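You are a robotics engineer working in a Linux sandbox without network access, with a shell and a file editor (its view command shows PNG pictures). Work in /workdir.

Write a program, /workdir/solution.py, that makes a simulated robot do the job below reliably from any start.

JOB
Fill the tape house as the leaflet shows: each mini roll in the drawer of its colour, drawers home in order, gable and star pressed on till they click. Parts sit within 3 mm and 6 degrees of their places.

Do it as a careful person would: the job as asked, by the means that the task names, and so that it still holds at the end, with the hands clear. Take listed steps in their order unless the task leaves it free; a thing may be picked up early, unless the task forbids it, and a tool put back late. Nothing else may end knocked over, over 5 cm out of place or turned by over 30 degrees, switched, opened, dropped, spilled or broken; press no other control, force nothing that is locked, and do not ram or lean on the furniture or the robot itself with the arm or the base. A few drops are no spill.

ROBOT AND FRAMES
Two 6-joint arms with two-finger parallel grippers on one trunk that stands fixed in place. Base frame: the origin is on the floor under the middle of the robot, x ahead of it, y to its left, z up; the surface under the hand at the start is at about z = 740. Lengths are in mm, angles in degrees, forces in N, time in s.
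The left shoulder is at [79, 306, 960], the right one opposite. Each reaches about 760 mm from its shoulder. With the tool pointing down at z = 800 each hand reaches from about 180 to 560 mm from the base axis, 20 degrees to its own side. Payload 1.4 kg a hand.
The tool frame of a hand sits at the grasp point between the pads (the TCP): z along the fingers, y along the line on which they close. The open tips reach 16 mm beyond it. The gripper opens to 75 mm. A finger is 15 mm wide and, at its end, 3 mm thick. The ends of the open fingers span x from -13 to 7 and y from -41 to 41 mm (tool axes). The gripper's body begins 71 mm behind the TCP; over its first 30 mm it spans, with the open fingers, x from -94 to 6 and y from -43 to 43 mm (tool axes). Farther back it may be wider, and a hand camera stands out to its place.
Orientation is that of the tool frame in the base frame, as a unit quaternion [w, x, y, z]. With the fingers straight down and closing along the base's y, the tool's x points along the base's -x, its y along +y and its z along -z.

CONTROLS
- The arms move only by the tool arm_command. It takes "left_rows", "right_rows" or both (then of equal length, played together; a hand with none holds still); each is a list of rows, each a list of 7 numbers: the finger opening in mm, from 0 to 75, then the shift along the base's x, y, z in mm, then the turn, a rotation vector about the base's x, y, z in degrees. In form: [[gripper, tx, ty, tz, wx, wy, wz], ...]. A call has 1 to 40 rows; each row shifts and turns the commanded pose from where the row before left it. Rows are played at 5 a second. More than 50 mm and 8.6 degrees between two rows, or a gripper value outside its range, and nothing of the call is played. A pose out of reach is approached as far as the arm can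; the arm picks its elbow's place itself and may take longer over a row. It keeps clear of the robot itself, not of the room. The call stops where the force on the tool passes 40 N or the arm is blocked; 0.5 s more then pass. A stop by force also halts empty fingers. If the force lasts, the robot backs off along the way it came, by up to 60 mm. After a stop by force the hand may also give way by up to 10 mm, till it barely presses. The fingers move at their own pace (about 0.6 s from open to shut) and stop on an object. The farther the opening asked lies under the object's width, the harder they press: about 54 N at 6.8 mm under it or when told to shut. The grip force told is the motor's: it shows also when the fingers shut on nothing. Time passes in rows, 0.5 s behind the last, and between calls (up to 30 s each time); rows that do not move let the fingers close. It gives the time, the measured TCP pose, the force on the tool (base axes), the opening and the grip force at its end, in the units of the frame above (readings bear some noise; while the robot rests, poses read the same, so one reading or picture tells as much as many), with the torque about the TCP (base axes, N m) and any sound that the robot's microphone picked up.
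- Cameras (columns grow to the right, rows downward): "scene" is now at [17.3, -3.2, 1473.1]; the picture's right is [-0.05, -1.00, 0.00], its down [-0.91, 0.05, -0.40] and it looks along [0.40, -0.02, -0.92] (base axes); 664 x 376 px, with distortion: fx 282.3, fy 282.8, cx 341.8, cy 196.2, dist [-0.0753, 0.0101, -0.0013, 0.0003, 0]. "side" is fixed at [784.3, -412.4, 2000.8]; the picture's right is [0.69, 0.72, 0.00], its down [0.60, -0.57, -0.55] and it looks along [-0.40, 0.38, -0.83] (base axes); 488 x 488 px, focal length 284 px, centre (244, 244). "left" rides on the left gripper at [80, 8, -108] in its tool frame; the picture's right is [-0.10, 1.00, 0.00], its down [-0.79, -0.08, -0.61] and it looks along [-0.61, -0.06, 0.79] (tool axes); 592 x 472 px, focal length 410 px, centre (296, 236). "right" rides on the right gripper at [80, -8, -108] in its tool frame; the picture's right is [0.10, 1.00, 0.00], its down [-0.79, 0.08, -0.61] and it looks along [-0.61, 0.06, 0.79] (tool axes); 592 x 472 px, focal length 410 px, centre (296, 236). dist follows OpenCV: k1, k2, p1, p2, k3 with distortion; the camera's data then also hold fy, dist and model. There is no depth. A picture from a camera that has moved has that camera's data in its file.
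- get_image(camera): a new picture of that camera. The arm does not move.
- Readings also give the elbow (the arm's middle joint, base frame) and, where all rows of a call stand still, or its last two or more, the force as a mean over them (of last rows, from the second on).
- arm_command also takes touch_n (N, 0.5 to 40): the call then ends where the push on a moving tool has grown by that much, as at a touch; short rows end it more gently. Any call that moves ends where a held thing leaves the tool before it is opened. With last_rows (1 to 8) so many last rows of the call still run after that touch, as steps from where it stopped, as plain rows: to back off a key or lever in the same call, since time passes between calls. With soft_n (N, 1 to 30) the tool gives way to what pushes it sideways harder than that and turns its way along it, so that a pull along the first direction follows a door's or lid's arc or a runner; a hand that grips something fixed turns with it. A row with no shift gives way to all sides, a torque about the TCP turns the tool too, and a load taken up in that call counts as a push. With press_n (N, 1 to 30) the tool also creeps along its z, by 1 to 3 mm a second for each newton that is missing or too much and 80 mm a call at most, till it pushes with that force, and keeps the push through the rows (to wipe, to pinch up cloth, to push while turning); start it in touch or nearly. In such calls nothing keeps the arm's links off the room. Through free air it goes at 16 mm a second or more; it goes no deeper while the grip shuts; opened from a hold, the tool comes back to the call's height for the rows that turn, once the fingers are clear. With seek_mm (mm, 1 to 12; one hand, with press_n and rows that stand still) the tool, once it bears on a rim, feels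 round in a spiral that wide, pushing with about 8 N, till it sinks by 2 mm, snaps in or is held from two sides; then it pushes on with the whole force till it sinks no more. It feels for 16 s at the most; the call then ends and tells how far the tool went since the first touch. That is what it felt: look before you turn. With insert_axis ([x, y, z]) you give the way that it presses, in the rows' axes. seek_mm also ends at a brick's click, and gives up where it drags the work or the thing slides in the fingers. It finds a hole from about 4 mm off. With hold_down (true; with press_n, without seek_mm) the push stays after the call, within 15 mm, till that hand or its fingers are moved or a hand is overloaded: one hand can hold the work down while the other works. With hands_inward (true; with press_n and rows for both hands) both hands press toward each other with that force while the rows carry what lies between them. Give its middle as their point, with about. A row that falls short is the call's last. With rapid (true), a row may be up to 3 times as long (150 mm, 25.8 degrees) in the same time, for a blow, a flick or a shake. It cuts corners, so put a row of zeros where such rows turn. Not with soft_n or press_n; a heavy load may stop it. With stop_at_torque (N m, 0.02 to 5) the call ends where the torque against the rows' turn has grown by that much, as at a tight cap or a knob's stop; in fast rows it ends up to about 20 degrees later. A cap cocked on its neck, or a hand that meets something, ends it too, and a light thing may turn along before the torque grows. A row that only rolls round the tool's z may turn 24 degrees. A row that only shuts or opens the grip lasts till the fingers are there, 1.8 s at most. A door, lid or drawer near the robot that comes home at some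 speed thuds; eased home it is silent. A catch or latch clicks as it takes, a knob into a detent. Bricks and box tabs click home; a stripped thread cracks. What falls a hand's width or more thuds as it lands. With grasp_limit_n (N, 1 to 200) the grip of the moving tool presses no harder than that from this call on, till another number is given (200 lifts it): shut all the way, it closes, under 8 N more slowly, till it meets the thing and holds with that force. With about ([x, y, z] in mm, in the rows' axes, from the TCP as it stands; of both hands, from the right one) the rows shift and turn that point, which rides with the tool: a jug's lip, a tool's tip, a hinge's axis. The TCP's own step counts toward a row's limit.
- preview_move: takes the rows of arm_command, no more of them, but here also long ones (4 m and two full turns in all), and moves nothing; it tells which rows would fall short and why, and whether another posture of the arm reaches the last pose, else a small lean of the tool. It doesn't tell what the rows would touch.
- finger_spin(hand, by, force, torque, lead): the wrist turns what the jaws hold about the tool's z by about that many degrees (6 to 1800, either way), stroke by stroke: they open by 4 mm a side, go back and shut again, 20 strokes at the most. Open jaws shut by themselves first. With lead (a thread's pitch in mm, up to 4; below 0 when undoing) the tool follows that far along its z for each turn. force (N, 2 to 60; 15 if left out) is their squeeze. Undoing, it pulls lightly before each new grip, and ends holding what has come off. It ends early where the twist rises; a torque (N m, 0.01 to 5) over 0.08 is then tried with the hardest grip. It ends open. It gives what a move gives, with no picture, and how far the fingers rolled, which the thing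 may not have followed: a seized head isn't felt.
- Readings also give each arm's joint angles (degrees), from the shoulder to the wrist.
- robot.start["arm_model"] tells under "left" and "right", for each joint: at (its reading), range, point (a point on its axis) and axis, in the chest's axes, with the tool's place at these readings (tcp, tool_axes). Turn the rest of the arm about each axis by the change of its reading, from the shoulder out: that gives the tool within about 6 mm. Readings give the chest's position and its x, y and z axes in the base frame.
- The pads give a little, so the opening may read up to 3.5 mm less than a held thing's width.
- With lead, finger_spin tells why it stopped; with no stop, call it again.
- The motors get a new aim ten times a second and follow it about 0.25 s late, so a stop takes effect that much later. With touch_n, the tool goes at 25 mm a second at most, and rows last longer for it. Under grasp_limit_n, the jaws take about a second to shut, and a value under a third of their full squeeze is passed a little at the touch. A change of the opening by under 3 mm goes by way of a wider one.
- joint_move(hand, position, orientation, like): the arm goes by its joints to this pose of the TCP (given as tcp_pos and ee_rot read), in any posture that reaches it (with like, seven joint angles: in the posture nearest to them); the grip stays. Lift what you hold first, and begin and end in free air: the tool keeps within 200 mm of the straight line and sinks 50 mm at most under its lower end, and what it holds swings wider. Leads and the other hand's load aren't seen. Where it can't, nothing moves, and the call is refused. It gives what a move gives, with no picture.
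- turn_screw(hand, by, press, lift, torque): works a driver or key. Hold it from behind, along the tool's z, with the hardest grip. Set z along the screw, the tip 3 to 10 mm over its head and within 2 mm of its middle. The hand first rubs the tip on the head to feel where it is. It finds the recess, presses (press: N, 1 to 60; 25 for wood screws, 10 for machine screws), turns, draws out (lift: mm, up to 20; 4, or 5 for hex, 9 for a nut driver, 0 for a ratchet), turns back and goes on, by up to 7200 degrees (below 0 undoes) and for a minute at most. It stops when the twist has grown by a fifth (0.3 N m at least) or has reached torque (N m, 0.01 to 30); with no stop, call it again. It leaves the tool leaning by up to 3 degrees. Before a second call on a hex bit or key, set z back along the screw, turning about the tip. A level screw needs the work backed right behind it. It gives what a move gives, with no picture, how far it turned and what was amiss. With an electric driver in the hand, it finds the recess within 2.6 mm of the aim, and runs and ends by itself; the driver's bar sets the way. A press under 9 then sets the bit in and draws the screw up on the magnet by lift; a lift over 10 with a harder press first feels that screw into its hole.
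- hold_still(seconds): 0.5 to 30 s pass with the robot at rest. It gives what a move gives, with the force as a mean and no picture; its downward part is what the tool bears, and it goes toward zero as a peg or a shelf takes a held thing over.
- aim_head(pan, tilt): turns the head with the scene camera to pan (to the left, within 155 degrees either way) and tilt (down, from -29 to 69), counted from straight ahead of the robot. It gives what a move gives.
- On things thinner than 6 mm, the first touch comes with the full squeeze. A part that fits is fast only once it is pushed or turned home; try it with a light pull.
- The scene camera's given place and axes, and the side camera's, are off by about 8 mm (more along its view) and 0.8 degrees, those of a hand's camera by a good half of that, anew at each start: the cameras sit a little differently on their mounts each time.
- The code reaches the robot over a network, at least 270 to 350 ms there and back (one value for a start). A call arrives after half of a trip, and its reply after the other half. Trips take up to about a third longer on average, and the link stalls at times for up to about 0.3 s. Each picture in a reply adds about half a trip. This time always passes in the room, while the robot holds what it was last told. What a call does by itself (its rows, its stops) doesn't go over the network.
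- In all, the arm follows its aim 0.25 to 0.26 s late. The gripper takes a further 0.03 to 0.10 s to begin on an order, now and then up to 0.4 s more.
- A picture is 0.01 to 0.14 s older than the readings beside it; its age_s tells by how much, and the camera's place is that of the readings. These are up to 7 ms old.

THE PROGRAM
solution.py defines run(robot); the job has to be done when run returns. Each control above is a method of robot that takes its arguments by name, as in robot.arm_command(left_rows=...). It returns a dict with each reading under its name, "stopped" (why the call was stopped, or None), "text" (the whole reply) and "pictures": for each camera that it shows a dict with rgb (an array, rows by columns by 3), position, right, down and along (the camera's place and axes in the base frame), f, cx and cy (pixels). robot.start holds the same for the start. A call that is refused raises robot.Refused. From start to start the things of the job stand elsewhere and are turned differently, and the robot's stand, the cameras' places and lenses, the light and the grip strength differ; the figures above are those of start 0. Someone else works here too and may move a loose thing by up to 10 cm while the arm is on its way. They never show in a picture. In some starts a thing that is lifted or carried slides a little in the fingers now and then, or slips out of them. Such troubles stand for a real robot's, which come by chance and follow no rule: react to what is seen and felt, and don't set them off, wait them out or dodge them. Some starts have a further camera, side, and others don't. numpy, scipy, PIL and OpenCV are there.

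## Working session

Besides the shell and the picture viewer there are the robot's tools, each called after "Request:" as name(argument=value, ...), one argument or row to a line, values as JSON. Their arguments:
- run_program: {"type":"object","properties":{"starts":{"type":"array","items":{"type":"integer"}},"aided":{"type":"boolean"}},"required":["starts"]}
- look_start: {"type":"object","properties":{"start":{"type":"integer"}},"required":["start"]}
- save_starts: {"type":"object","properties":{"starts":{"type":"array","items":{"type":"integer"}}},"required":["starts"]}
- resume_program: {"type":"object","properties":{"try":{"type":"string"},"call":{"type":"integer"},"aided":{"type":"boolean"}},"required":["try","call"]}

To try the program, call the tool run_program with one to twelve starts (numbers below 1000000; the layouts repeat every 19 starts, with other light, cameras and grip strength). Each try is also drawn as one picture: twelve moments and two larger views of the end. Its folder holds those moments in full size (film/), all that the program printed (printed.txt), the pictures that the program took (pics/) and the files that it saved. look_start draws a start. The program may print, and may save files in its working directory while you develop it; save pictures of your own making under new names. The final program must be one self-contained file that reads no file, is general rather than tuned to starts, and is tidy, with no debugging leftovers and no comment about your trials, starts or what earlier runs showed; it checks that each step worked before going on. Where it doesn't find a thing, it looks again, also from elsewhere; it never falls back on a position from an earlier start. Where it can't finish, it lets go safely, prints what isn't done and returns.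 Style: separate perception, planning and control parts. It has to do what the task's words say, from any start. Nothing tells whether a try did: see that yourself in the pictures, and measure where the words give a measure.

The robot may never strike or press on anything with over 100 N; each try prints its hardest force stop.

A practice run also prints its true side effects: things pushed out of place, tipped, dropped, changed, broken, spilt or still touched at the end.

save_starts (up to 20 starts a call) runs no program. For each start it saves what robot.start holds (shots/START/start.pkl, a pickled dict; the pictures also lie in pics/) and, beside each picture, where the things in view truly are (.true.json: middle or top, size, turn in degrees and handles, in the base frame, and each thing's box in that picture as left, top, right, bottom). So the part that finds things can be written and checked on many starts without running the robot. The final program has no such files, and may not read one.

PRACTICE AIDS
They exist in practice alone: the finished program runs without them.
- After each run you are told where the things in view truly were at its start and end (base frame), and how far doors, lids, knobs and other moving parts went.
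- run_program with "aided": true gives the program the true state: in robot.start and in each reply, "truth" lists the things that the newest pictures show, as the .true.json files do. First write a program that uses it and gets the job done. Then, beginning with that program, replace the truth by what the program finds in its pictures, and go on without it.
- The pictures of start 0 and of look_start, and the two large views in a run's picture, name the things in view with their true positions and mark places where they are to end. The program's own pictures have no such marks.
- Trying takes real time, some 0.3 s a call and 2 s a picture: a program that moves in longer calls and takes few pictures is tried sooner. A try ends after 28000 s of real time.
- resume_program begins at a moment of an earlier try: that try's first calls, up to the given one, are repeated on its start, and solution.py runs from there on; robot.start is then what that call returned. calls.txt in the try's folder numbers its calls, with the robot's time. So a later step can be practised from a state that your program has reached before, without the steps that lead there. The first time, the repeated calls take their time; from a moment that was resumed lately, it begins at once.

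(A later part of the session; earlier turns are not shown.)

View /workdir/v/a.png

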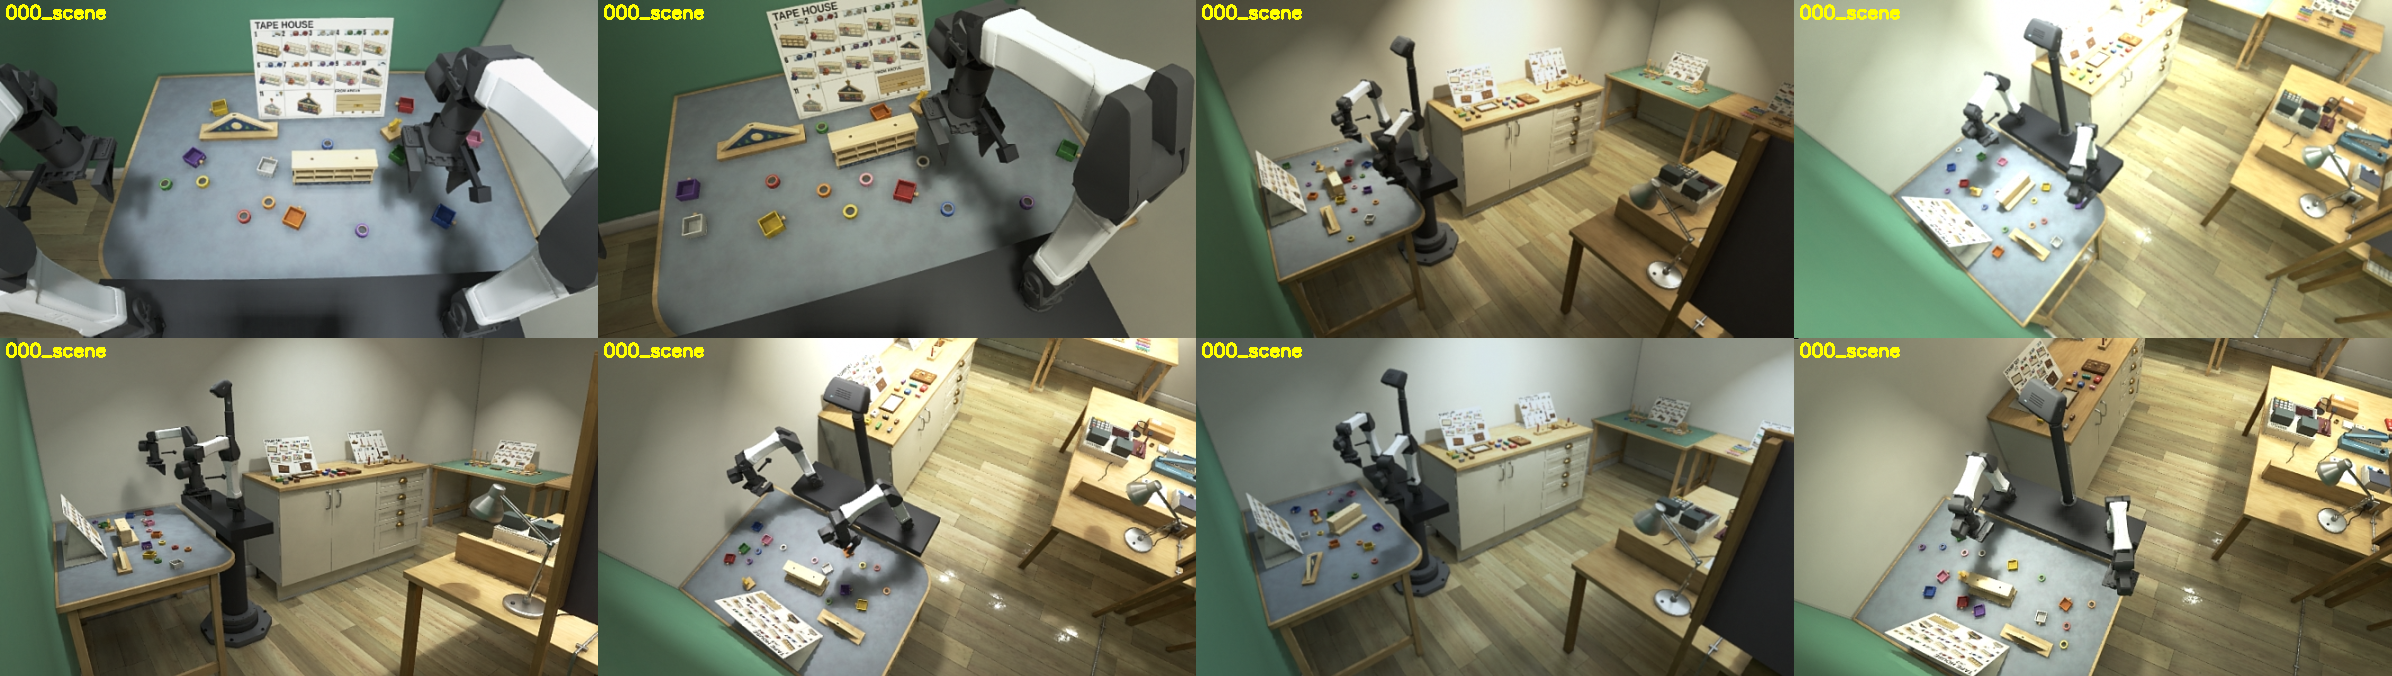

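```bash
cd /workdir/dev; cat > src/20_shapes.py <<'EOF'
# =============================================================================
# The kit and the hand. A part's x runs from its front to its back; z = 0 is its foot.
# =============================================================================

TABLE = 740.0
TABLE_AREA = np.array([(200.0, -700.0), (860.0, 680.0)])
MAX_OPENING = 75.0

# The leaflet's order: the upper row from left to right, then the lower row.
COLOURS = ("red", "white", "green", "yellow", "blue", "orange", "purple", "pink")
CUBBIES = {colour: shift(24.0, 53.5 * (1.5 - k % 4), 54.0 if k < 4 else 22.0) for k, colour in enumerate(COLOURS)}
ROLL_SEAT = shift(z=4.5)
GABLE_SEAT = shift(24.5, 0.0, 94.0)
STAR_SEAT = shift(z=70.0)
GABLE_IN_HOLDER = shift(z=16.0)
STAR_IN_BLOCK = shift(z=18.0)


def roll_shape():
    rings = ((17.5, 15.0, 32), (17.5, 0.7, 32), (13.2, 15.0, 16), (10.85, 15.0, 24))
    return Shape([], rounded=[prism(circle(17.5, 16), 2, (0, 15))],
                 lines=[ring_stroke(radius, (0, 0), 2, level, count) for radius, level, count in rings],
                 paint=np.vstack([prism(circle(15.4, 20), 2, [15.0]), prism(circle(17.5, 16), 2, (2.5, 12.5))]))


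def drawer_shape():
    outer, inner, height = (-24, 24), (-21, 21), (0, 26)
    walls = [box((-24, -21), outer, height), box((21, 24), outer, height), box(inner, (-24, -21), height),
             box(inner, (21, 24), height), box(inner, inner, (0, 4.5))]
    knob = [prism(circle(5.4, 12, (0, 13)), 0, (-35.8, -29.3)), prism(circle(3.5, 6, (0, 13)), 0, (-29.3, -24))]
    across = (-15, -8, 8, 15)
    return Shape(walls, 4.3, knob, [ring_stroke(5.5, (0, 13), 0, x, 12) for x in (-35.8, -29.3)],
                 bulk=[box(outer, outer, height), box((-36, -24), (-5.5, 5.5), (7.5, 18.5))],
                 paint=np.vstack([box(across, (-24, -21, 21, 24), (17, 22)), box((-24, -21, 21, 24), across, (17, 22)),
                                  box(across, across, [4.5])]))


def house_shape():
    sides = [-109, *(53.5 * k + edge for k in (-1.5, -0.5, 0.5, 1.5) for edge in (-24.75, 24.75)), 109]
    base, top = box((0, 82.5), (-114.5, 114.5), (0, 22)), box((-3.5, 52.5), (-114.5, 114.5), (82, 94))
    walls = [box((0, 48), sides[k:k + 2], (22, 82)) for k in range(0, 10, 2)]
    back, shelf = box((48, 52), (-109, 109), (22, 82)), box((0, 48), (sides[1], sides[-2]), (50, 54))
    holes = [ring_stroke(4.1, (24.5, y), 2, 94.0, 12) for y in (-60, 60)]
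    band = outline_strokes(oblong((-110.5, 110.5), (4.5, 19)), 0, 0.0, 6.3)
    return Shape([base, top, back, shelf, *walls], 6.3, lines=holes + band,
                 bulk=[base, top, box((0, 52), (-109, 109), (22, 82))])


def gable_shape():
    board = prism([(-112.5, 0), (112.5, 0), (112.5, 6), (11, 70), (-11, 70), (-112.5, 6)], 0, (-8, 8))
    marks = [*outline_strokes([(-99, 3.7), (99, 3.7), (0, 66.7)], 0, -8.0, 6.3),
             *outline_strokes(oblong((-2.65, 2.65), (-5.25, 5.25)), 2, 70.0, 2.1),
             ring_stroke(16.0, (0, 29.6), 0, -8.0, 20)]
    return Shape([board], 6.3, lines=marks)


def star_shape():
    angles = np.radians(36 * np.arange(10))
    outline = np.c_[np.sin(angles), np.cos(angles)] * np.tile([[24.0], [11.4]], (5, 1)) + (0, 33)
    rays = [prism([outline[k - 1], outline[k], outline[k + 1], (0, 33)], 0, (-6, 6)) for k in range(0, 10, 2)]
    return Shape([*rays, box((-6, 6), (-6.5, 6.5), (0, 33))], 2.7, paint=box((-6, 6), (-6, 0, 6), (28, 33, 38)))


def leaflet_shape():
    sheet = [(0, -206, 0), (0, 206, 0), (128, 206, 262), (128, -206, 262)]
    return Shape([np.array([*sheet, (140, -206, 0), (140, 206, 0)], float)],
                 lines=[stroke(sheet[k - 1], sheet[k], 7.0) for k in (0, 1, 2)])


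FINGER_SECTIONS = ((16, -4.5, 1.7), (3, -17, 4.0), (-11, -26.5, 6.5), (-50, -55, 23), (-62, -64, 23))


def finger_shape(side):
    """One finger, its pad in the plane y = 0. Sections give z, the x of the back edge and the thickness."""
    sections = [box((back, 7), (0, side * thick), [z]) for z, back, thick in FINGER_SECTIONS]
    outer = [(7, side * thick, z) for z, _, thick in FINGER_SECTIONS]
    backs = [(back, 0, z) for z, back, _ in FINGER_SECTIONS]
    lines = [stroke(edge[k], edge[k + 1], 1.5) for edge in (outer, backs) for k in range(3)]
    return Shape([np.vstack(sections[:3]), np.vstack(sections[2:])],
                 lines=[*lines, stroke((7, 0, 16), outer[0], 0.4)])


ROLL, DRAWER, HOUSE, GABLE, STAR = roll_shape(), drawer_shape(), house_shape(), gable_shape(), star_shape()
HOLDER = Shape([box((-30, 30), (-125, 125), (0, 16))], 6.3)
BLOCK = Shape([box((-25, 25), (-30, 30), (0, 18))], 3.1)
LEAFLET = leaflet_shape()
FINGERS = {side: finger_shape(side) for side in (1, -1)}
PALM = Shape([box((-70, 8), (-58, 58), (-100, -58))], 20.0)


def hand_parts(tool, opening):
    """The shapes of a gripper, each with its pose."""
    return [(PALM, tool), *((FINGERS[side], tool @ shift(y=side * opening / 2)) for side in FINGERS)]
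EOF
cat > src/40_vision.py <<'EOF'
# =============================================================================
# Perception: edges in a hand camera's picture, matched with the shapes
# =============================================================================

def edge_grain(slope_x, slope_y, blur):
    """How clearly edges run in which direction, as vectors at twice their normals' angle."""
    xx, yy, xy = (np.einsum("ijk,ijk->ij", a, b)
                  for a, b in ((slope_x, slope_x), (slope_y, slope_y), (slope_x, slope_y)))
    strength = xx + yy + CLEAR_EDGE ** 2
    return cv2.GaussianBlur(np.dstack([(xx - yy) / strength, 2 * xy / strength]), (0, 0), blur)


def doubled(normals):
    return np.c_[normals[:, 0] ** 2 - normals[:, 1] ** 2, 2 * normals[:, 0] * normals[:, 1]]


def slopes(image):
    return cv2.Scharr(image, -1, 1, 0, scale=1 / 32), cv2.Scharr(image, -1, 0, 1, scale=1 / 32)


CLEAR_EDGE = 0.03
TONE_MIX = np.array([[0.4, 0.45, 0.15], [1.0, -1.0, 0.0], [-0.5, -0.5, 1.0]], np.float32)


class Picture:
    """A hand camera's picture. Poses given to it are in the camera's frame."""

    def __init__(self, data):
        self.rgb = np.ascontiguousarray(data["rgb"])
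        self.focal = data["f"]
        self.centre = np.array([data["cx"], data["cy"]]) - 0.5
        self.size = np.array(self.rgb.shape[1::-1])
        self.tone = cv2.transform(cv2.log(cv2.GaussianBlur(self.rgb.astype(np.float32), (0, 0), 0.7) + 20), TONE_MIX)
        self.slopes = slopes(self.tone)

    @functools.cached_property
    def grain(self):
        return edge_grain(*self.slopes, 1.8)

    def pixels(self, points):
        return points[..., :2] / np.maximum(points[..., 2:], 1.0) * self.focal + self.centre

    def at(self, image, pixels):
        cells = np.rint(pixels).astype(int).clip(0, self.size - 1)
        return image[cells[..., 1], cells[..., 0]]

    def sees(self, points, screens):
        """Which points lie in the picture, behind none of the screens (shapes with poses)."""
        pixels = self.pixels(points)
        seen = (points[:, 2] > 20) & (pixels > 3).all(axis=1) & (pixels < self.size - 4).all(axis=1)
        for shape, place in screens:
            centre = carry(place, shape.solids.centre)
            share = (points @ centre / (points ** 2).sum(axis=1)).clip(0, 1)
            near = seen & (np.linalg.norm(points * share[:, None] - centre, axis=1) < shape.solids.radius)
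            if near.any():
                back = inverse(place)
                seen[near] = ~shape.solids.hides(carry(back, points[near]), back[:3, 3])
        return seen

    def lines(self, points, directions):
        """For edge points: their pixels, their normals, and how much of their length shows."""
        pixels = self.pixels(points)
        along = self.pixels(points + 0.1 * directions) - pixels
        length = np.linalg.norm(along, axis=1) + 1e-9
        return pixels, np.c_[-along[:, 1], along[:, 0]] / length[:, None], 10 * length * points[:, 2] / self.focal

    def edge_offsets(self, pixels, normals, reach):
        """The way along each normal to the likeliest edge, and that edge's clarity from 0 to 1."""
        steps = np.linspace(-reach - 1, reach + 1, 4 * math.ceil(reach) + 5)
        spots = (pixels[:, None] + steps[:, None] * normals[:, None]).astype(np.float32)
        slope_x, slope_y = (cv2.remap(s, spots, None, cv2.INTER_CUBIC) for s in self.slopes)
        nx, ny = normals.T[:, :, None, None].astype(np.float32)
        across = np.sqrt(((slope_x * nx + slope_y * ny) ** 2).sum(axis=2))
        along = np.sqrt(((slope_y * nx - slope_x * ny) ** 2).sum(axis=2))[:, 1:-1]
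        middle = across[:, 1:-1]
        peak = (middle >= across[:, :-2]) & (middle > across[:, 2:]) & (middle > 1.5 * along)
        clarity = peak * middle ** 2 / (middle ** 2 + (0.7 * CLEAR_EDGE) ** 2)
        rows = np.arange(len(pixels))
        best = (clarity * np.exp(-0.5 * (steps[1:-1] / (0.6 * reach)) ** 2)).argmax(axis=1)
        before, top, after = (across[rows, best + k] for k in range(3))
        refinement = ((after - before) / np.maximum(2 * top - before - after, 1e-9)).clip(-1, 1)
        return steps[best + 1] + refinement * (steps[1] - steps[0]) / 2, clarity[rows, best]

    def silhouettes(self, screens, grow):
        mask = np.zeros(self.rgb.shape[:2], np.uint8)
        for shape, place in screens:
            for corners in shape.bulk.corners:
                points = carry(place, corners)
                if (points[:, 2] > 5).all():
                    cv2.fillConvexPoly(mask, cv2.convexHull(self.pixels(points).astype(np.int32)), 1)
        return cv2.dilate(mask, np.ones((2 * grow + 1,) * 2, np.uint8))


class Sighting:
    """A shape fitted to a picture's edges, starting from a guess with a 6 x 6 spread."""

    def __init__(self, picture, shape, guess, spread, screens):
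        self.picture, self.shape, self.screens = picture, shape, screens
        self.guess = self.pose = guess
        self.spread = spread + 1e-6 * np.eye(6)
        self.information, self.pull = np.zeros((6, 6)), np.zeros(6)
        self.support = self.evidence = 0.0
        self.shown = self.find_shown()
        if len(self.shown) >= 16:
            self.search()
            self.refine()

    @property
    def share(self):
        return len(self.shown) / len(self.shape.points)

    def project(self, chosen):
        points = carry(self.pose, self.shape.points[chosen])
        return points, *self.picture.lines(points, self.shape.directions[chosen] @ self.pose[:3, :3].T)

    def find_shown(self):
        points, _, _, length = self.project(slice(None))
        return np.flatnonzero(self.picture.sees(points, [*self.screens, (self.shape, self.pose)]) & (length > 0.25))

    def rates(self, chosen, points, normals):
        """Pixels along each normal for a unit step of the shape in its own frame."""
        slope = np.c_[normals, -(normals * points[:, :2]).sum(axis=1) / points[:, 2]]
        slope = slope * self.picture.focal / points[:, 2:] @ self.pose[:3, :3]
        return np.c_[slope, np.radians(np.cross(self.shape.points[chosen], slope))]

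    def search(self):
        """Tries poses all over the spread, where that is wider than an edge's reach."""
        chosen = self.shown[::max(1, len(self.shown) // 90)]
        points, pixels, normals, _ = self.project(chosen)
        root = np.linalg.cholesky(self.spread)
        moves = np.stack([self.rates(chosen, points, np.tile(axis, (len(chosen), 1))) @ root for axis in np.eye(2)], 1)
        width = np.sqrt((moves ** 2).sum(axis=(1, 2)).mean())
        if width < 1.2:
            return
        dice = np.random.default_rng(0)
        tries = np.vstack([np.zeros(6), 1.3 * dice.normal(size=(int(min(3000, 60 * width ** 2)), 6))])
        for scatter in (0.5, 0.3, 0.15, 0.0):
            spots = pixels + (tries @ moves.reshape(-1, 6).T).reshape(len(tries), -1, 2)
            fits = np.einsum("tnk,nk->t", self.picture.at(self.picture.grain, spots), doubled(normals)) / len(chosen)
            best = tries[np.argsort(0.002 * (tries ** 2).sum(axis=1) - fits)[:10]]
            tries = np.vstack([best, np.repeat(best, 25, axis=0) + scatter * dice.normal(size=(250, 6))])
        self.pose = self.pose @ from_step(root @ best[0])

    def refine(self):
        stiffness = np.linalg.inv(self.spread)
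        coarseness = max(1.0, 0.4 * self.picture.focal / self.pose[2, 3])
        for reach in (3.5, 3.0, 2.5, 2.0, 2.0):
            if reach in (3.5, 2.5):
                self.shown = self.find_shown()
                if len(self.shown) < 16:
                    self.support = self.evidence = 0.0
                    return
            points, pixels, normals, _ = self.project(self.shown)
            offsets, clarity = self.picture.edge_offsets(pixels, normals, reach * coarseness)
            self.weights = clarity / (1 + (offsets / (0.5 * reach * coarseness)) ** 2) ** 2
            rates = self.rates(self.shown, points, normals) / coarseness
            self.information = rates.T @ (rates * self.weights[:, None])
            self.pull = rates.T @ (self.weights * offsets / coarseness)
            strayed = to_step(inverse(self.guess) @ self.pose)
            step = np.linalg.solve(self.information + stiffness, self.pull - stiffness @ strayed)
            self.pose = self.pose @ from_step(step)
            self.pull -= self.information @ step
        self.support, self.evidence = self.weights.mean(), self.weights.sum()

    def colour(self):
        """The middling colour of the shape's painted spots, if enough of them show."""
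        points = carry(self.pose, self.shape.paint)
        points = points[self.picture.sees(points, [*self.screens, (self.shape, self.pose)])]
        if len(points) < 5:
            return None
        return np.median(np.log(self.picture.at(self.picture.rgb, self.picture.pixels(points)) + 8.0), axis=0)


class Finder:
    """Finds where a shape may stand, by the level outline that it has at one height."""

    def __init__(self, shape, level, symmetry, cell, yaw_step):
        self.shape, self.level, self.symmetry, self.cell = shape, level, symmetry, cell
        self.yaws = np.arange(0.0, symmetry, yaw_step) if symmetry else np.zeros(1)
        flat = (np.abs(shape.points[:, 2] - level) < 0.1) & (np.abs(shape.directions[:, 2]) < 0.1)
        self.points, self.directions = shape.points[flat], shape.directions[flat]
        self.reach = math.ceil(np.linalg.norm(self.points[:, :2], axis=1).max() / cell)

    def plan_view(self, picture, camera, hidden):
        """The edge grain as seen from above at the outline's height, and that view's corner."""
        corner = camera[:2, 3] + 0.35 * SIGHT * camera[:2, 2] / np.linalg.norm(camera[:2, 2]) - 0.7 * SIGHT
        size = (round(1.4 * SIGHT / self.cell),) * 2
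        plane = inverse(camera)[:3] @ [[self.cell, 0, corner[0]], [0, self.cell, corner[1]],
                                       [0, 0, TABLE + self.level], [0, 0, 1]]
        lens = np.array([[picture.focal, 0, picture.centre[0]], [0, picture.focal, picture.centre[1]], [0, 0, 1]])
        tone = cv2.GaussianBlur(picture.tone, (0, 0), 0.35 * self.cell)
        tone, clear = (cv2.warpPerspective(image, lens @ plane, size, flags=cv2.INTER_LINEAR | cv2.WARP_INVERSE_MAP)
                       for image in (tone, 1 - hidden))
        columns, rows = np.arange(size[0]), np.arange(size[1])[:, None]
        depth = plane[2, 0] * columns + plane[2, 1] * rows + plane[2, 2]
        clear = cv2.erode(clear, np.ones((5, 5), np.uint8)) * ((depth > 60) & (depth < SIGHT))
        return edge_grain(*(slope * clear[..., None] for slope in slopes(tone)), 0.9), corner

    def candidates(self, picture, camera, hidden, most):
        """Likely poses on the table, the best first."""
        grain, corner = self.plan_view(picture, camera, hidden)
        grain = cv2.copyMakeBorder(grain, *[self.reach] * 4, cv2.BORDER_CONSTANT).transpose(2, 0, 1).copy()
        height, width = np.subtract(grain.shape[1:], 2 * self.reach)
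        scores = []
        for yaw in self.yaws:
            spin = turn("z", yaw)
            cells = np.rint(carry(spin, self.points)[:, :2] / self.cell).astype(int) + self.reach
            stencil = np.zeros((2, 2 * self.reach + 1, 2 * self.reach + 1), np.float32)
            np.add.at(stencil.transpose(2, 1, 0), tuple(cells.T), -doubled(carry(spin, self.directions)) / len(cells))
            scores.append(sum(cv2.matchTemplate(g, s, cv2.TM_CCORR) for g, s in zip(grain, stencil)))
        best = np.max(scores, axis=0)
        rows, columns = np.nonzero((best == cv2.dilate(best, np.ones((9, 9)))) & (best > 0.14))
        found = []
        for k in np.argsort(-best[rows, columns]):
            spot = corner + self.cell * np.array([columns[k], rows[k]])
            if (spot > TABLE_AREA[0]).all() and (spot < TABLE_AREA[1]).all():
                yaw = self.yaws[np.argmax([score[rows[k], columns[k]] for score in scores])]
                found.append(upright(*spot, TABLE, yaw))
        return found[:most]


SIGHT = 600.0
FINDERS = {ROLL: Finder(ROLL, 15.0, 0, 2.0, 0), DRAWER: Finder(DRAWER, 26.0, 90, 2.0, 10.0),
           HOUSE: Finder(HOUSE, 94.0, 180, 4.0, 4.0), HOLDER: Finder(HOLDER, 16.0, 180, 4.0, 4.0),
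           BLOCK: Finder(BLOCK, 18.0, 180, 2.5, 10.0), LEAFLET: Finder(LEAFLET, 0.0, 180, 6.0, 3.0)}
EOF
cat > src/00_head.py <<'EOF'
"""Fill the tape house: rolls into drawers, drawers home in order, then the gable and the star."""

import functools
import itertools
import math

import cv2
import numpy as np
from scipy.optimize import linear_sum_assignment
from scipy.spatial import ConvexHull
from scipy.spatial.transform import Rotation

cv2.setNumThreads(1)
EOF
cat > lib.py <<'EOF'
import pickle,sys,time,glob,os
os.environ['OPENBLAS_NUM_THREADS']='1'
for f in sorted(glob.glob('/workdir/dev/src/*.py')): exec(compile(open(f).read(),f,'exec'))
np.set_printoptions(precision=1,suppress=True,linewidth=200)
def quat(q): return Rotation.from_quat(list(q[1:])+[q[0]]).as_matrix()
KIND={'little drawer':DRAWER,'mini roll':ROLL,'plywood house':HOUSE,'gable':GABLE,'star':STAR}
NAME={DRAWER:'drawer',ROLL:'roll',HOUSE:'house',GABLE:'gable',STAR:'star',HOLDER:'holder',BLOCK:'block',LEAFLET:'leaflet'}
def tpose(t):
    T=upright(t['centre'][0],t['centre'][1],740,t['yaw']+90.)
    return T@shift({'little drawer':6,'plywood house':-39.7}.get(t['name'],0))
def load(run):
    out=[];cams=pickle.load(open(run+'/cam.pkl','rb')) if os.path.exists(run+'/cam.pkl') else None
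    for k,d,a in pickle.load(open(run+'/log.pkl','rb')):
        if k!='look': continue
        h=a['cam'];p=Picture(d['pictures'][h]);st=a['state'];p.hand=h;p.q=np.delete(st[h+'_joint angles'],2);p.w=max(0,st[h+'_gripper_width']);p.truth=d.get('truth');p.st=st
        p.tool=pose(st[h+'_tcp_pos'],quat(st[h+'_ee_rot']));p.cam=cams[len(out)] if cams else None
        out.append(p)
    return out
def draw(pic,items,sc=2,crop=None,screens=()):
    im=cv2.resize(pic.rgb[...,::-1],None,fx=sc,fy=sc,interpolation=cv2.INTER_CUBIC)
    for sh,T in items:
        P=carry(T,sh.points);P=P[pic.sees(P,[*screens,*items])]
        for u in pic.pixels(P): cv2.circle(im,tuple(np.rint((u+.5)*sc-.5).astype(int)),1 if sc>2 else 0,(255,0,255),-1)
    if crop: im=im[int(crop[2]*sc):int(crop[3]*sc),int(crop[0]*sc):int(crop[1]*sc)]
    return im[::-1,::-1].copy()
def tile(ims,cols,name='/workdir/v/a.png'):
    H=max(i.shape[0] for i in ims);W=max(i.shape[1] for i in ims)
    ims=[cv2.copyMakeBorder(i,0,H-i.shape[0],0,W-i.shape[1],0) for i in ims]
    while len(ims)%cols: ims.append(ims[0]*0)
    cv2.imwrite(name,np.vstack([np.hstack(ims[j:j+cols]) for j in range(0,len(ims),cols)]))
EOF
cat > c1.py <<'EOF'
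# finger outline calibration
exec(open('/workdir/dev/lib.py').read())
from scipy.optimize import least_squares
sets=[]
for run in sorted(glob.glob('runs/00[45]_*')):
    P=load(run)
    for h in('left','right'):
        L=[p for p in P if p.hand==h];ws={}
        for p in L: ws.setdefault(round(p.w/10),[]).append(p)
        L=[p for v in ws.values() for p in v[:2]]
        for p in L: del p.tone
        if max(p.w for p in L)>40: sets.append((Chain(1 if h=='left' else -1,(0,0,960)).mount,L))
    del P
Z=np.array([16,12,8,3,-3,-7,-11,-15,-25,-35,-45.]);T0=np.interp(-Z,[-16,11,50],[1.7,6.5,23]);B0=np.interp(-Z,[-16,-3,42],[-4.5,-17,-49])
zs=np.arange(15,-45,-1.5)
def model(g,side,w):
    t,b=g[:11],g[11:22]
    f=lambda z:np.r_[np.c_[np.full(len(z),7),side*(w/2+np.interp(-z,-Z,t)),z],np.c_[np.interp(-z,-Z,b),np.full(len(z),side*w/2),z]]
    A=f(zs);D=f(zs+.1)-A;D/=np.linalg.norm(D,axis=1,keepdims=True)
    tip=np.c_[[7]*3,side*(w/2+np.array([.35,.5,.65])*t[0]),[16]*3]
    if w<35: A,D=A[:len(zs)],D[:len(zs)]
    return np.r_[A,tip],np.r_[D,[[0,1,0]]*3]
g=np.r_[T0,B0];M=np.zeros((len(sets),6))
for reach in(14,10,7,5,4,3,2,2):
    N=22+6*len(sets);H=np.zeros((N,N));b=np.zeros(N);rs=[]
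    for k,(mount,L) in enumerate(sets):
        Ci=inverse(mount@from_step(M[k]))
        for p in L:
            for side in(1,-1):
                A,D=model(g,side,p.w);P=carry(Ci,A);u,n,_=p.lines(P,D@Ci[:3,:3].T)
                o,c=p.edge_offsets(u,n,reach)
                lum=lambda s:p.at(p.rgb,u+(o+s)[:,None]*n).mean(1)
                w=c/(1+(o/(.4*reach))**2)**2*(np.maximum(lum(3),lum(-3))>np.minimum(lum(3),lum(-3))+40)
                J=np.zeros((len(A),N));sl=np.c_[n,-(n*P[:,:2]).sum(1)/P[:,2]]*p.focal/P[:,2:]
                J[:,22+6*k:28+6*k]=-np.c_[sl,np.radians(np.cross(P,sl))]
                for j in range(22): J[:,j]=((carry(Ci,model(g+.01*np.eye(22)[j],side,p.w)[0])-P)*sl).sum(1)/.01
                H+=J.T@(J*w[:,None]);b+=J.T@(w*o);rs.append(((w*o*o).sum(),w.sum()))
    W=1/np.r_[[3]*22,np.tile([2.5,2.5,5,.5,.5,.5],len(sets))]**2;x=np.r_[g-np.r_[T0,B0],M.ravel()]
    d=np.linalg.solve(H+np.diag(W),b-W*x);g+=d[:22];M+=d[22:].reshape(-1,6);r=np.sum(rs,0);print(reach,'%.2f'%np.sqrt(r[0]/r[1]),int(r[1]))
np.set_printoptions(precision=2);print(Z,g[:11],g[11:],M,M.mean(0),M.std(0),sep='\n')
ims=[]
for k in(0,3):
    mount,L=sets[k];p=max(L,key=lambda p:p.w);Ci=inverse(mount@from_step(M[k]));im=cv2.resize(p.rgb[...,::-1],None,fx=1.5,fy=1.5)
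    for side in(1,-1):
        for u in p.pixels(carry(Ci,model(g,side,p.w)[0])): cv2.circle(im,tuple(np.rint((u+.5)*1.5-.5).astype(int)),1,(255,0,255),-1)
    for u in p.pixels(carry(Ci,PALM.points)): cv2.circle(im,tuple(np.rint((u+.5)*1.5-.5).astype(int)),3,(0,255,255),-1)
    ims.append(im[::-1,::-1])
tile(ims,2)
EOF
cd ..; time python3 dev/c1.py
```

```text
14 3.13 4606
10 1.31 7618
7 0.84 8102
5 0.69 7688
4 0.61 7208
3 0.52 6439
2 0.40 5320
2 0.38 5498
[ 16.  12.   8.   3.  -3.  -7. -11. -15. -25. -35. -45.]
[ 1.49  2.3   2.97  3.84  4.89  5.57  6.39  8.02 12.17 16.32 20.45]
[ -8.7  -12.56 -16.27 -20.15 -23.81 -26.5  -28.94 -31.22 -36.4  -46.34 -52.82]
[[-0.78  1.1   6.65  0.26 -0.28  0.08]
 [ 0.22 -2.45  4.01  0.64 -0.66  0.13]
 [-2.5  -1.93  1.19  0.09  0.22  0.17]
 [-0.75 -0.41  3.29  0.33 -0.34  0.74]
 [-2.26  2.81  1.38  0.24  0.54  0.05]
 [ 0.52 -1.18  6.43 -0.13 -0.19  0.08]
 [ 0.82 -2.27  5.1   0.35  0.07 -0.07]
 [ 2.46 -0.66  2.98 -0.07 -0.3   0.2 ]
 [-2.55  2.79 -4.43  0.57 -0.05  0.11]
 [ 0.74 -1.58  9.95 -0.42  0.13  0.22]
 [-0.63 -1.17  5.16 -0.04 -0.18 -0.04]
 [-2.29  1.7   2.5   0.08 -0.06 -0.19]
 [-1.2   0.39 -3.32  0.08  0.62 -0.57]
 [ 0.09 -0.1   3.57  0.25  0.03  0.77]
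 [-3.07  0.82  0.69  0.27  0.05  0.42]
 [-2.33  1.81  1.36  1.08 -0.34 -0.48]
 [-2.2   3.15  1.7   0.4   0.51  0.15]
 [ 0.57 -1.22  5.82 -0.21 -0.21  0.08]]
[-0.84  0.09  3.    0.21 -0.02  0.1 ]
[1.51 1.76 3.36 0.34 0.33 0.33]
real	0m24.439s
user	0m21.164s
sys	0m2.760s
```

View /workdir/v/a.png

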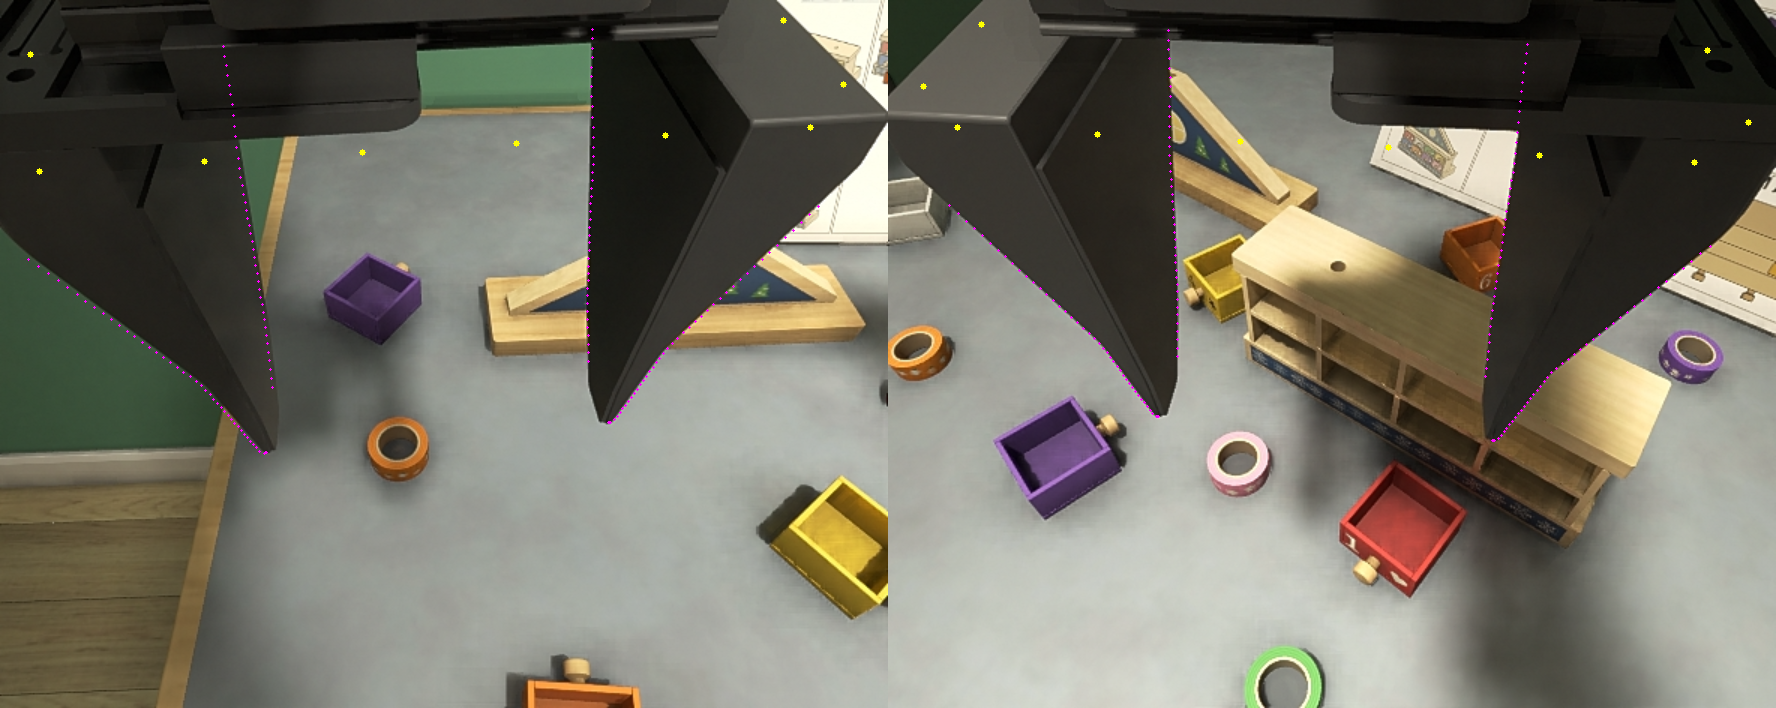

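```bash
cd /workdir/dev; python3 - <<'EOF'
import re
s=open('src/20_shapes.py').read()
a=s.index('FINGER_SECTIONS =');b=s.index('ROLL, DRAWER, HOUSE')
s=s[:a]+'''def finger_shape(side):
    """One finger, with its pad in the plane y = 0."""
    profile = ((16, -4.5, 1.5), (3, -17, 3.85), (-11, -27, 6.35), (-50, -55, 22.5), (-62, -64, 23))
    sections = [box((back, 7), (0, side * thickness), [z]) for z, back, thickness in profile]
    outer = [(7, side * thickness, z) for z, _, thickness in profile]
    lines = [stroke(outer[0], outer[2], 1.5), stroke(outer[2], outer[3], 2.0),
             stroke((7, 0.4 * side, 16), (7, 1.1 * side, 16), 0.15)]
    return Shape([np.vstack(sections[:3]), np.vstack(sections[2:])], lines=lines)


def seated(stand, part, seat):
    """A stand and the part that sits in it, as one shape."""
    lines = [(stand.points, stand.directions), (carry(seat, part.points), part.directions)]
    return Shape([*stand.solids.corners, *(carry(seat, c) for c in part.solids.corners)], lines=lines)


'''+s[b:]
s=s.replace("LEAFLET = leaflet_shape()","FULL_HOLDER, FULL_BLOCK = seated(HOLDER, GABLE, GABLE_IN_HOLDER), seated(BLOCK, STAR, STAR_IN_BLOCK)\nLEAFLET = leaflet_shape()")
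open('src/20_shapes.py','w').write(s)
s=open('src/40_vision.py').read()
s=s.replace("""        self.points, self.directions = shape.points[flat], shape.directions[flat]
""","""        self.middle = shift(*(shape.points[flat].min(axis=0) + shape.points[flat].max(axis=0))[:2] / 2)
        self.points, self.directions = carry(inverse(self.middle), shape.points[flat]), shape.directions[flat]
""")
s=s.replace("found.append(upright(*spot, TABLE, yaw))\n        return found[:most]","""found.append(upright(*spot, TABLE, yaw) @ inverse(self.middle))
        return found[:most]

    def twins(self, place):
        \"\"\"The poses that share an outline with this one.\"\"\"
        turns = np.arange(0.0, 360.0, self.symmetry or 360)
        return place @ self.middle @ turn("z", turns) @ inverse(self.middle)""")
s=s.replace("HOLDER: Finder(HOLDER,","FULL_HOLDER: Finder(FULL_HOLDER,").replace("BLOCK: Finder(BLOCK,","FULL_BLOCK: Finder(FULL_BLOCK,")
open('src/40_vision.py','w').write(s)
EOF
sed -i "s/HOLDER:'holder',BLOCK:'block'/HOLDER:'holder',BLOCK:'block',FULL_HOLDER:'fholder',FULL_BLOCK:'fblock'/" lib.py
cat > c2.py <<'EOF'
# finder / sighting statistics with true cameras
exec(open('/workdir/dev/lib.py').read())
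out=[];tt={}
for run in sys.argv[1:]:
    for i,p in enumerate(load(run)):
        if not p.cam or p.cam[2]<.38 or p.cam[1]<3: continue
        C=p.cam[0];Ci=inverse(C);mount=Chain(1 if p.hand=='left' else -1,(0,0,960)).mount
        hand=hand_parts(inverse(mount),p.w);hid=p.silhouettes(hand,14)
        tr=[(KIND[t['name']],tpose(t),k) for k,t in enumerate(p.truth)]
        for sh,F in FINDERS.items():
            t0=time.process_time();cs=F.candidates(p,C,hid,10 if sh in(ROLL,DRAWER) else 3);t1=time.process_time()
            for rank,c in enumerate(cs):
                sp=np.diag([2,2,.7,.3,.3,4 if sh is DRAWER else .01 if sh is ROLL else 2])**2
                if sh not in(ROLL,DRAWER): sp=np.diag([5,8,1,.3,.3,3])**2
                ss=[Sighting(p,sh,Ci@T,sp,hand) for T in(F.twins(c) if sh is not DRAWER else [c])];s=max(ss,key=lambda s:s.evidence)
                W=C@s.pose;d=[gap(W,T) for k,T,_ in tr if k is sh]
                out.append((NAME[sh],run[5:],i,rank,s.support,s.share,np.linalg.norm(s.pose[:3,3]),min(d) if d else -1,W[0,3],W[1,3],yaw_of(W),min(x.support for x in ss)))
            tt.setdefault(NAME[sh],[]).append((t1-t0,time.process_time()-t1))
print({k:np.mean(v,0).round(3).tolist() for k,v in tt.items()})
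pickle.dump(out,open('dev/c2.pkl','wb'))
for n in('roll','drawer','house'):
    A=np.array([o[3:] for o in out if o[0]==n]);A=A[A[:,2]>.25];ok=A[:,4]<5
    print(n,'true',np.histogram(A[ok,1],np.arange(0,1.01,.1))[0],'false',np.histogram(A[~ok,1],np.arange(0,1.01,.1))[0],'err',np.percentile(A[ok,4],[50,90,99]))
np.set_printoptions(precision=2)
for n in('fholder','fblock','leaflet'):
    for o in sorted([o for o in out if o[0]==n and o[1]==sys.argv[1][5:]],key=lambda o:-o[4]*min(o[5],.3))[:9]: print(n,o[2],np.array(o[3:]))
EOF
cd ..; time python3 dev/c2.py runs/004_start{3,0,1,4,6,7}
```

```text
{'roll': [0.038, 0.216], 'drawer': [0.093, 0.313], 'house': [0.245, 0.357], 'fholder': [0.249, 0.309], 'fblock': [0.128, 0.288], 'leaflet': [0.129, 0.147]}
roll true [  0   0   2   0   6   2  36  63 116  29] false [ 22 400 370  49   1   4   6  23   1   0] err [0.4 0.8 3.6]
drawer true [ 0  0  2  3 10 38 90 96 20  1] false [ 89 466 260  51   4   0   0   0   0   0] err [0.3 0.7 2.2]
house true [0 0 0 3 7 4 1 0 0 0] false [ 69 116  20   0   6   0   0   0   0   0] err [2.7 4.1 4.5]
fholder 8 [  2.     0.68   0.64 415.4   -1.   625.94 290.53   3.07   0.63]
fholder 12 [  0.     0.68   0.55 425.52  -1.   625.64 290.3    3.09   0.61]
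fholder 10 [  0.     0.68   0.53 422.46  -1.   625.64 290.51   3.26   0.61]
fholder 16 [  1.     0.42   0.46 327.88  -1.   440.14  26.4   90.43   0.31]
fholder 18 [   1.      0.42    0.51  446.44   -1.    603.25  294.08 -176.63    0.31]
fholder 17 [   2.      0.38    0.42  526.46   -1.    763.66 -300.2    92.05    0.27]
fholder 11 [  0.     0.38   0.58 373.79  -1.   450.96   0.65 -89.72   0.23]
fholder 16 [  0.     0.35   0.59 327.14  -1.   439.36  26.41 -89.58   0.35]
fholder 0 [   1.      0.34    0.47  524.93   -1.    603.55  283.15 -177.11    0.2 ]
fblock 5 [   1.      0.5     0.66  527.24   -1.    588.54 -199.82   28.32    0.5 ]
fblock 9 [   2.      0.49    0.51  396.6    -1.    588.68 -200.5  -152.25    0.49]
fblock 9 [   0.      0.33    0.55  430.37   -1.    578.24 -491.84 -131.2     0.33]
fblock 4 [  1.     0.31   0.57 652.25  -1.   764.26 184.54  92.57   0.3 ]
fblock 17 [   1.      0.29    0.47  278.74   -1.    388.79 -389.24   85.55    0.28]
fblock 6 [   0.      0.28    0.62  480.9    -1.    334.8  -245.44 -173.9     0.27]
fblock 4 [  0.     0.27   0.63 390.06  -1.   300.94 120.07 -58.49   0.27]
fblock 18 [  0.     0.27   0.54 332.16  -1.   306.05 117.89  30.38   0.26]
fblock 2 [   1.      0.27    0.6   414.38   -1.    302.99  123.36 -149.24    0.25]
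leaflet 2 [  1.     0.98   0.33 609.38  -1.   664.77 550.69  89.84   0.08]
leaflet 7 [   0.      0.93    0.3   436.64   -1.    550.2  -633.17  -89.69    0.  ]
leaflet 2 [  0.     0.91   0.38 552.45  -1.   581.12 538.04  89.77   0.  ]
leaflet 5 [   0.      0.9     0.43  533.91   -1.    523.   -632.9   -89.22    0.  ]
leaflet 3 [  0.     0.87   0.36 558.42  -1.   546.94  48.5   90.21   0.09]
leaflet 3 [  2.     0.83   0.36 530.11  -1.   489.45  48.3   90.21   0.  ]
leaflet 15 [  0.     0.83   0.57 497.74  -1.   735.02 -90.05  -0.94   0.13]
leaflet 14 [  1.     0.82   0.52 605.12  -1.   733.59 -97.29  -0.86   0.18]
leaflet 18 [  2.     0.82   0.3  487.18  -1.   523.48  28.6  -89.36   0.  ]
real	4m47.485s
user	4m43.985s
sys	0m2.641s
```

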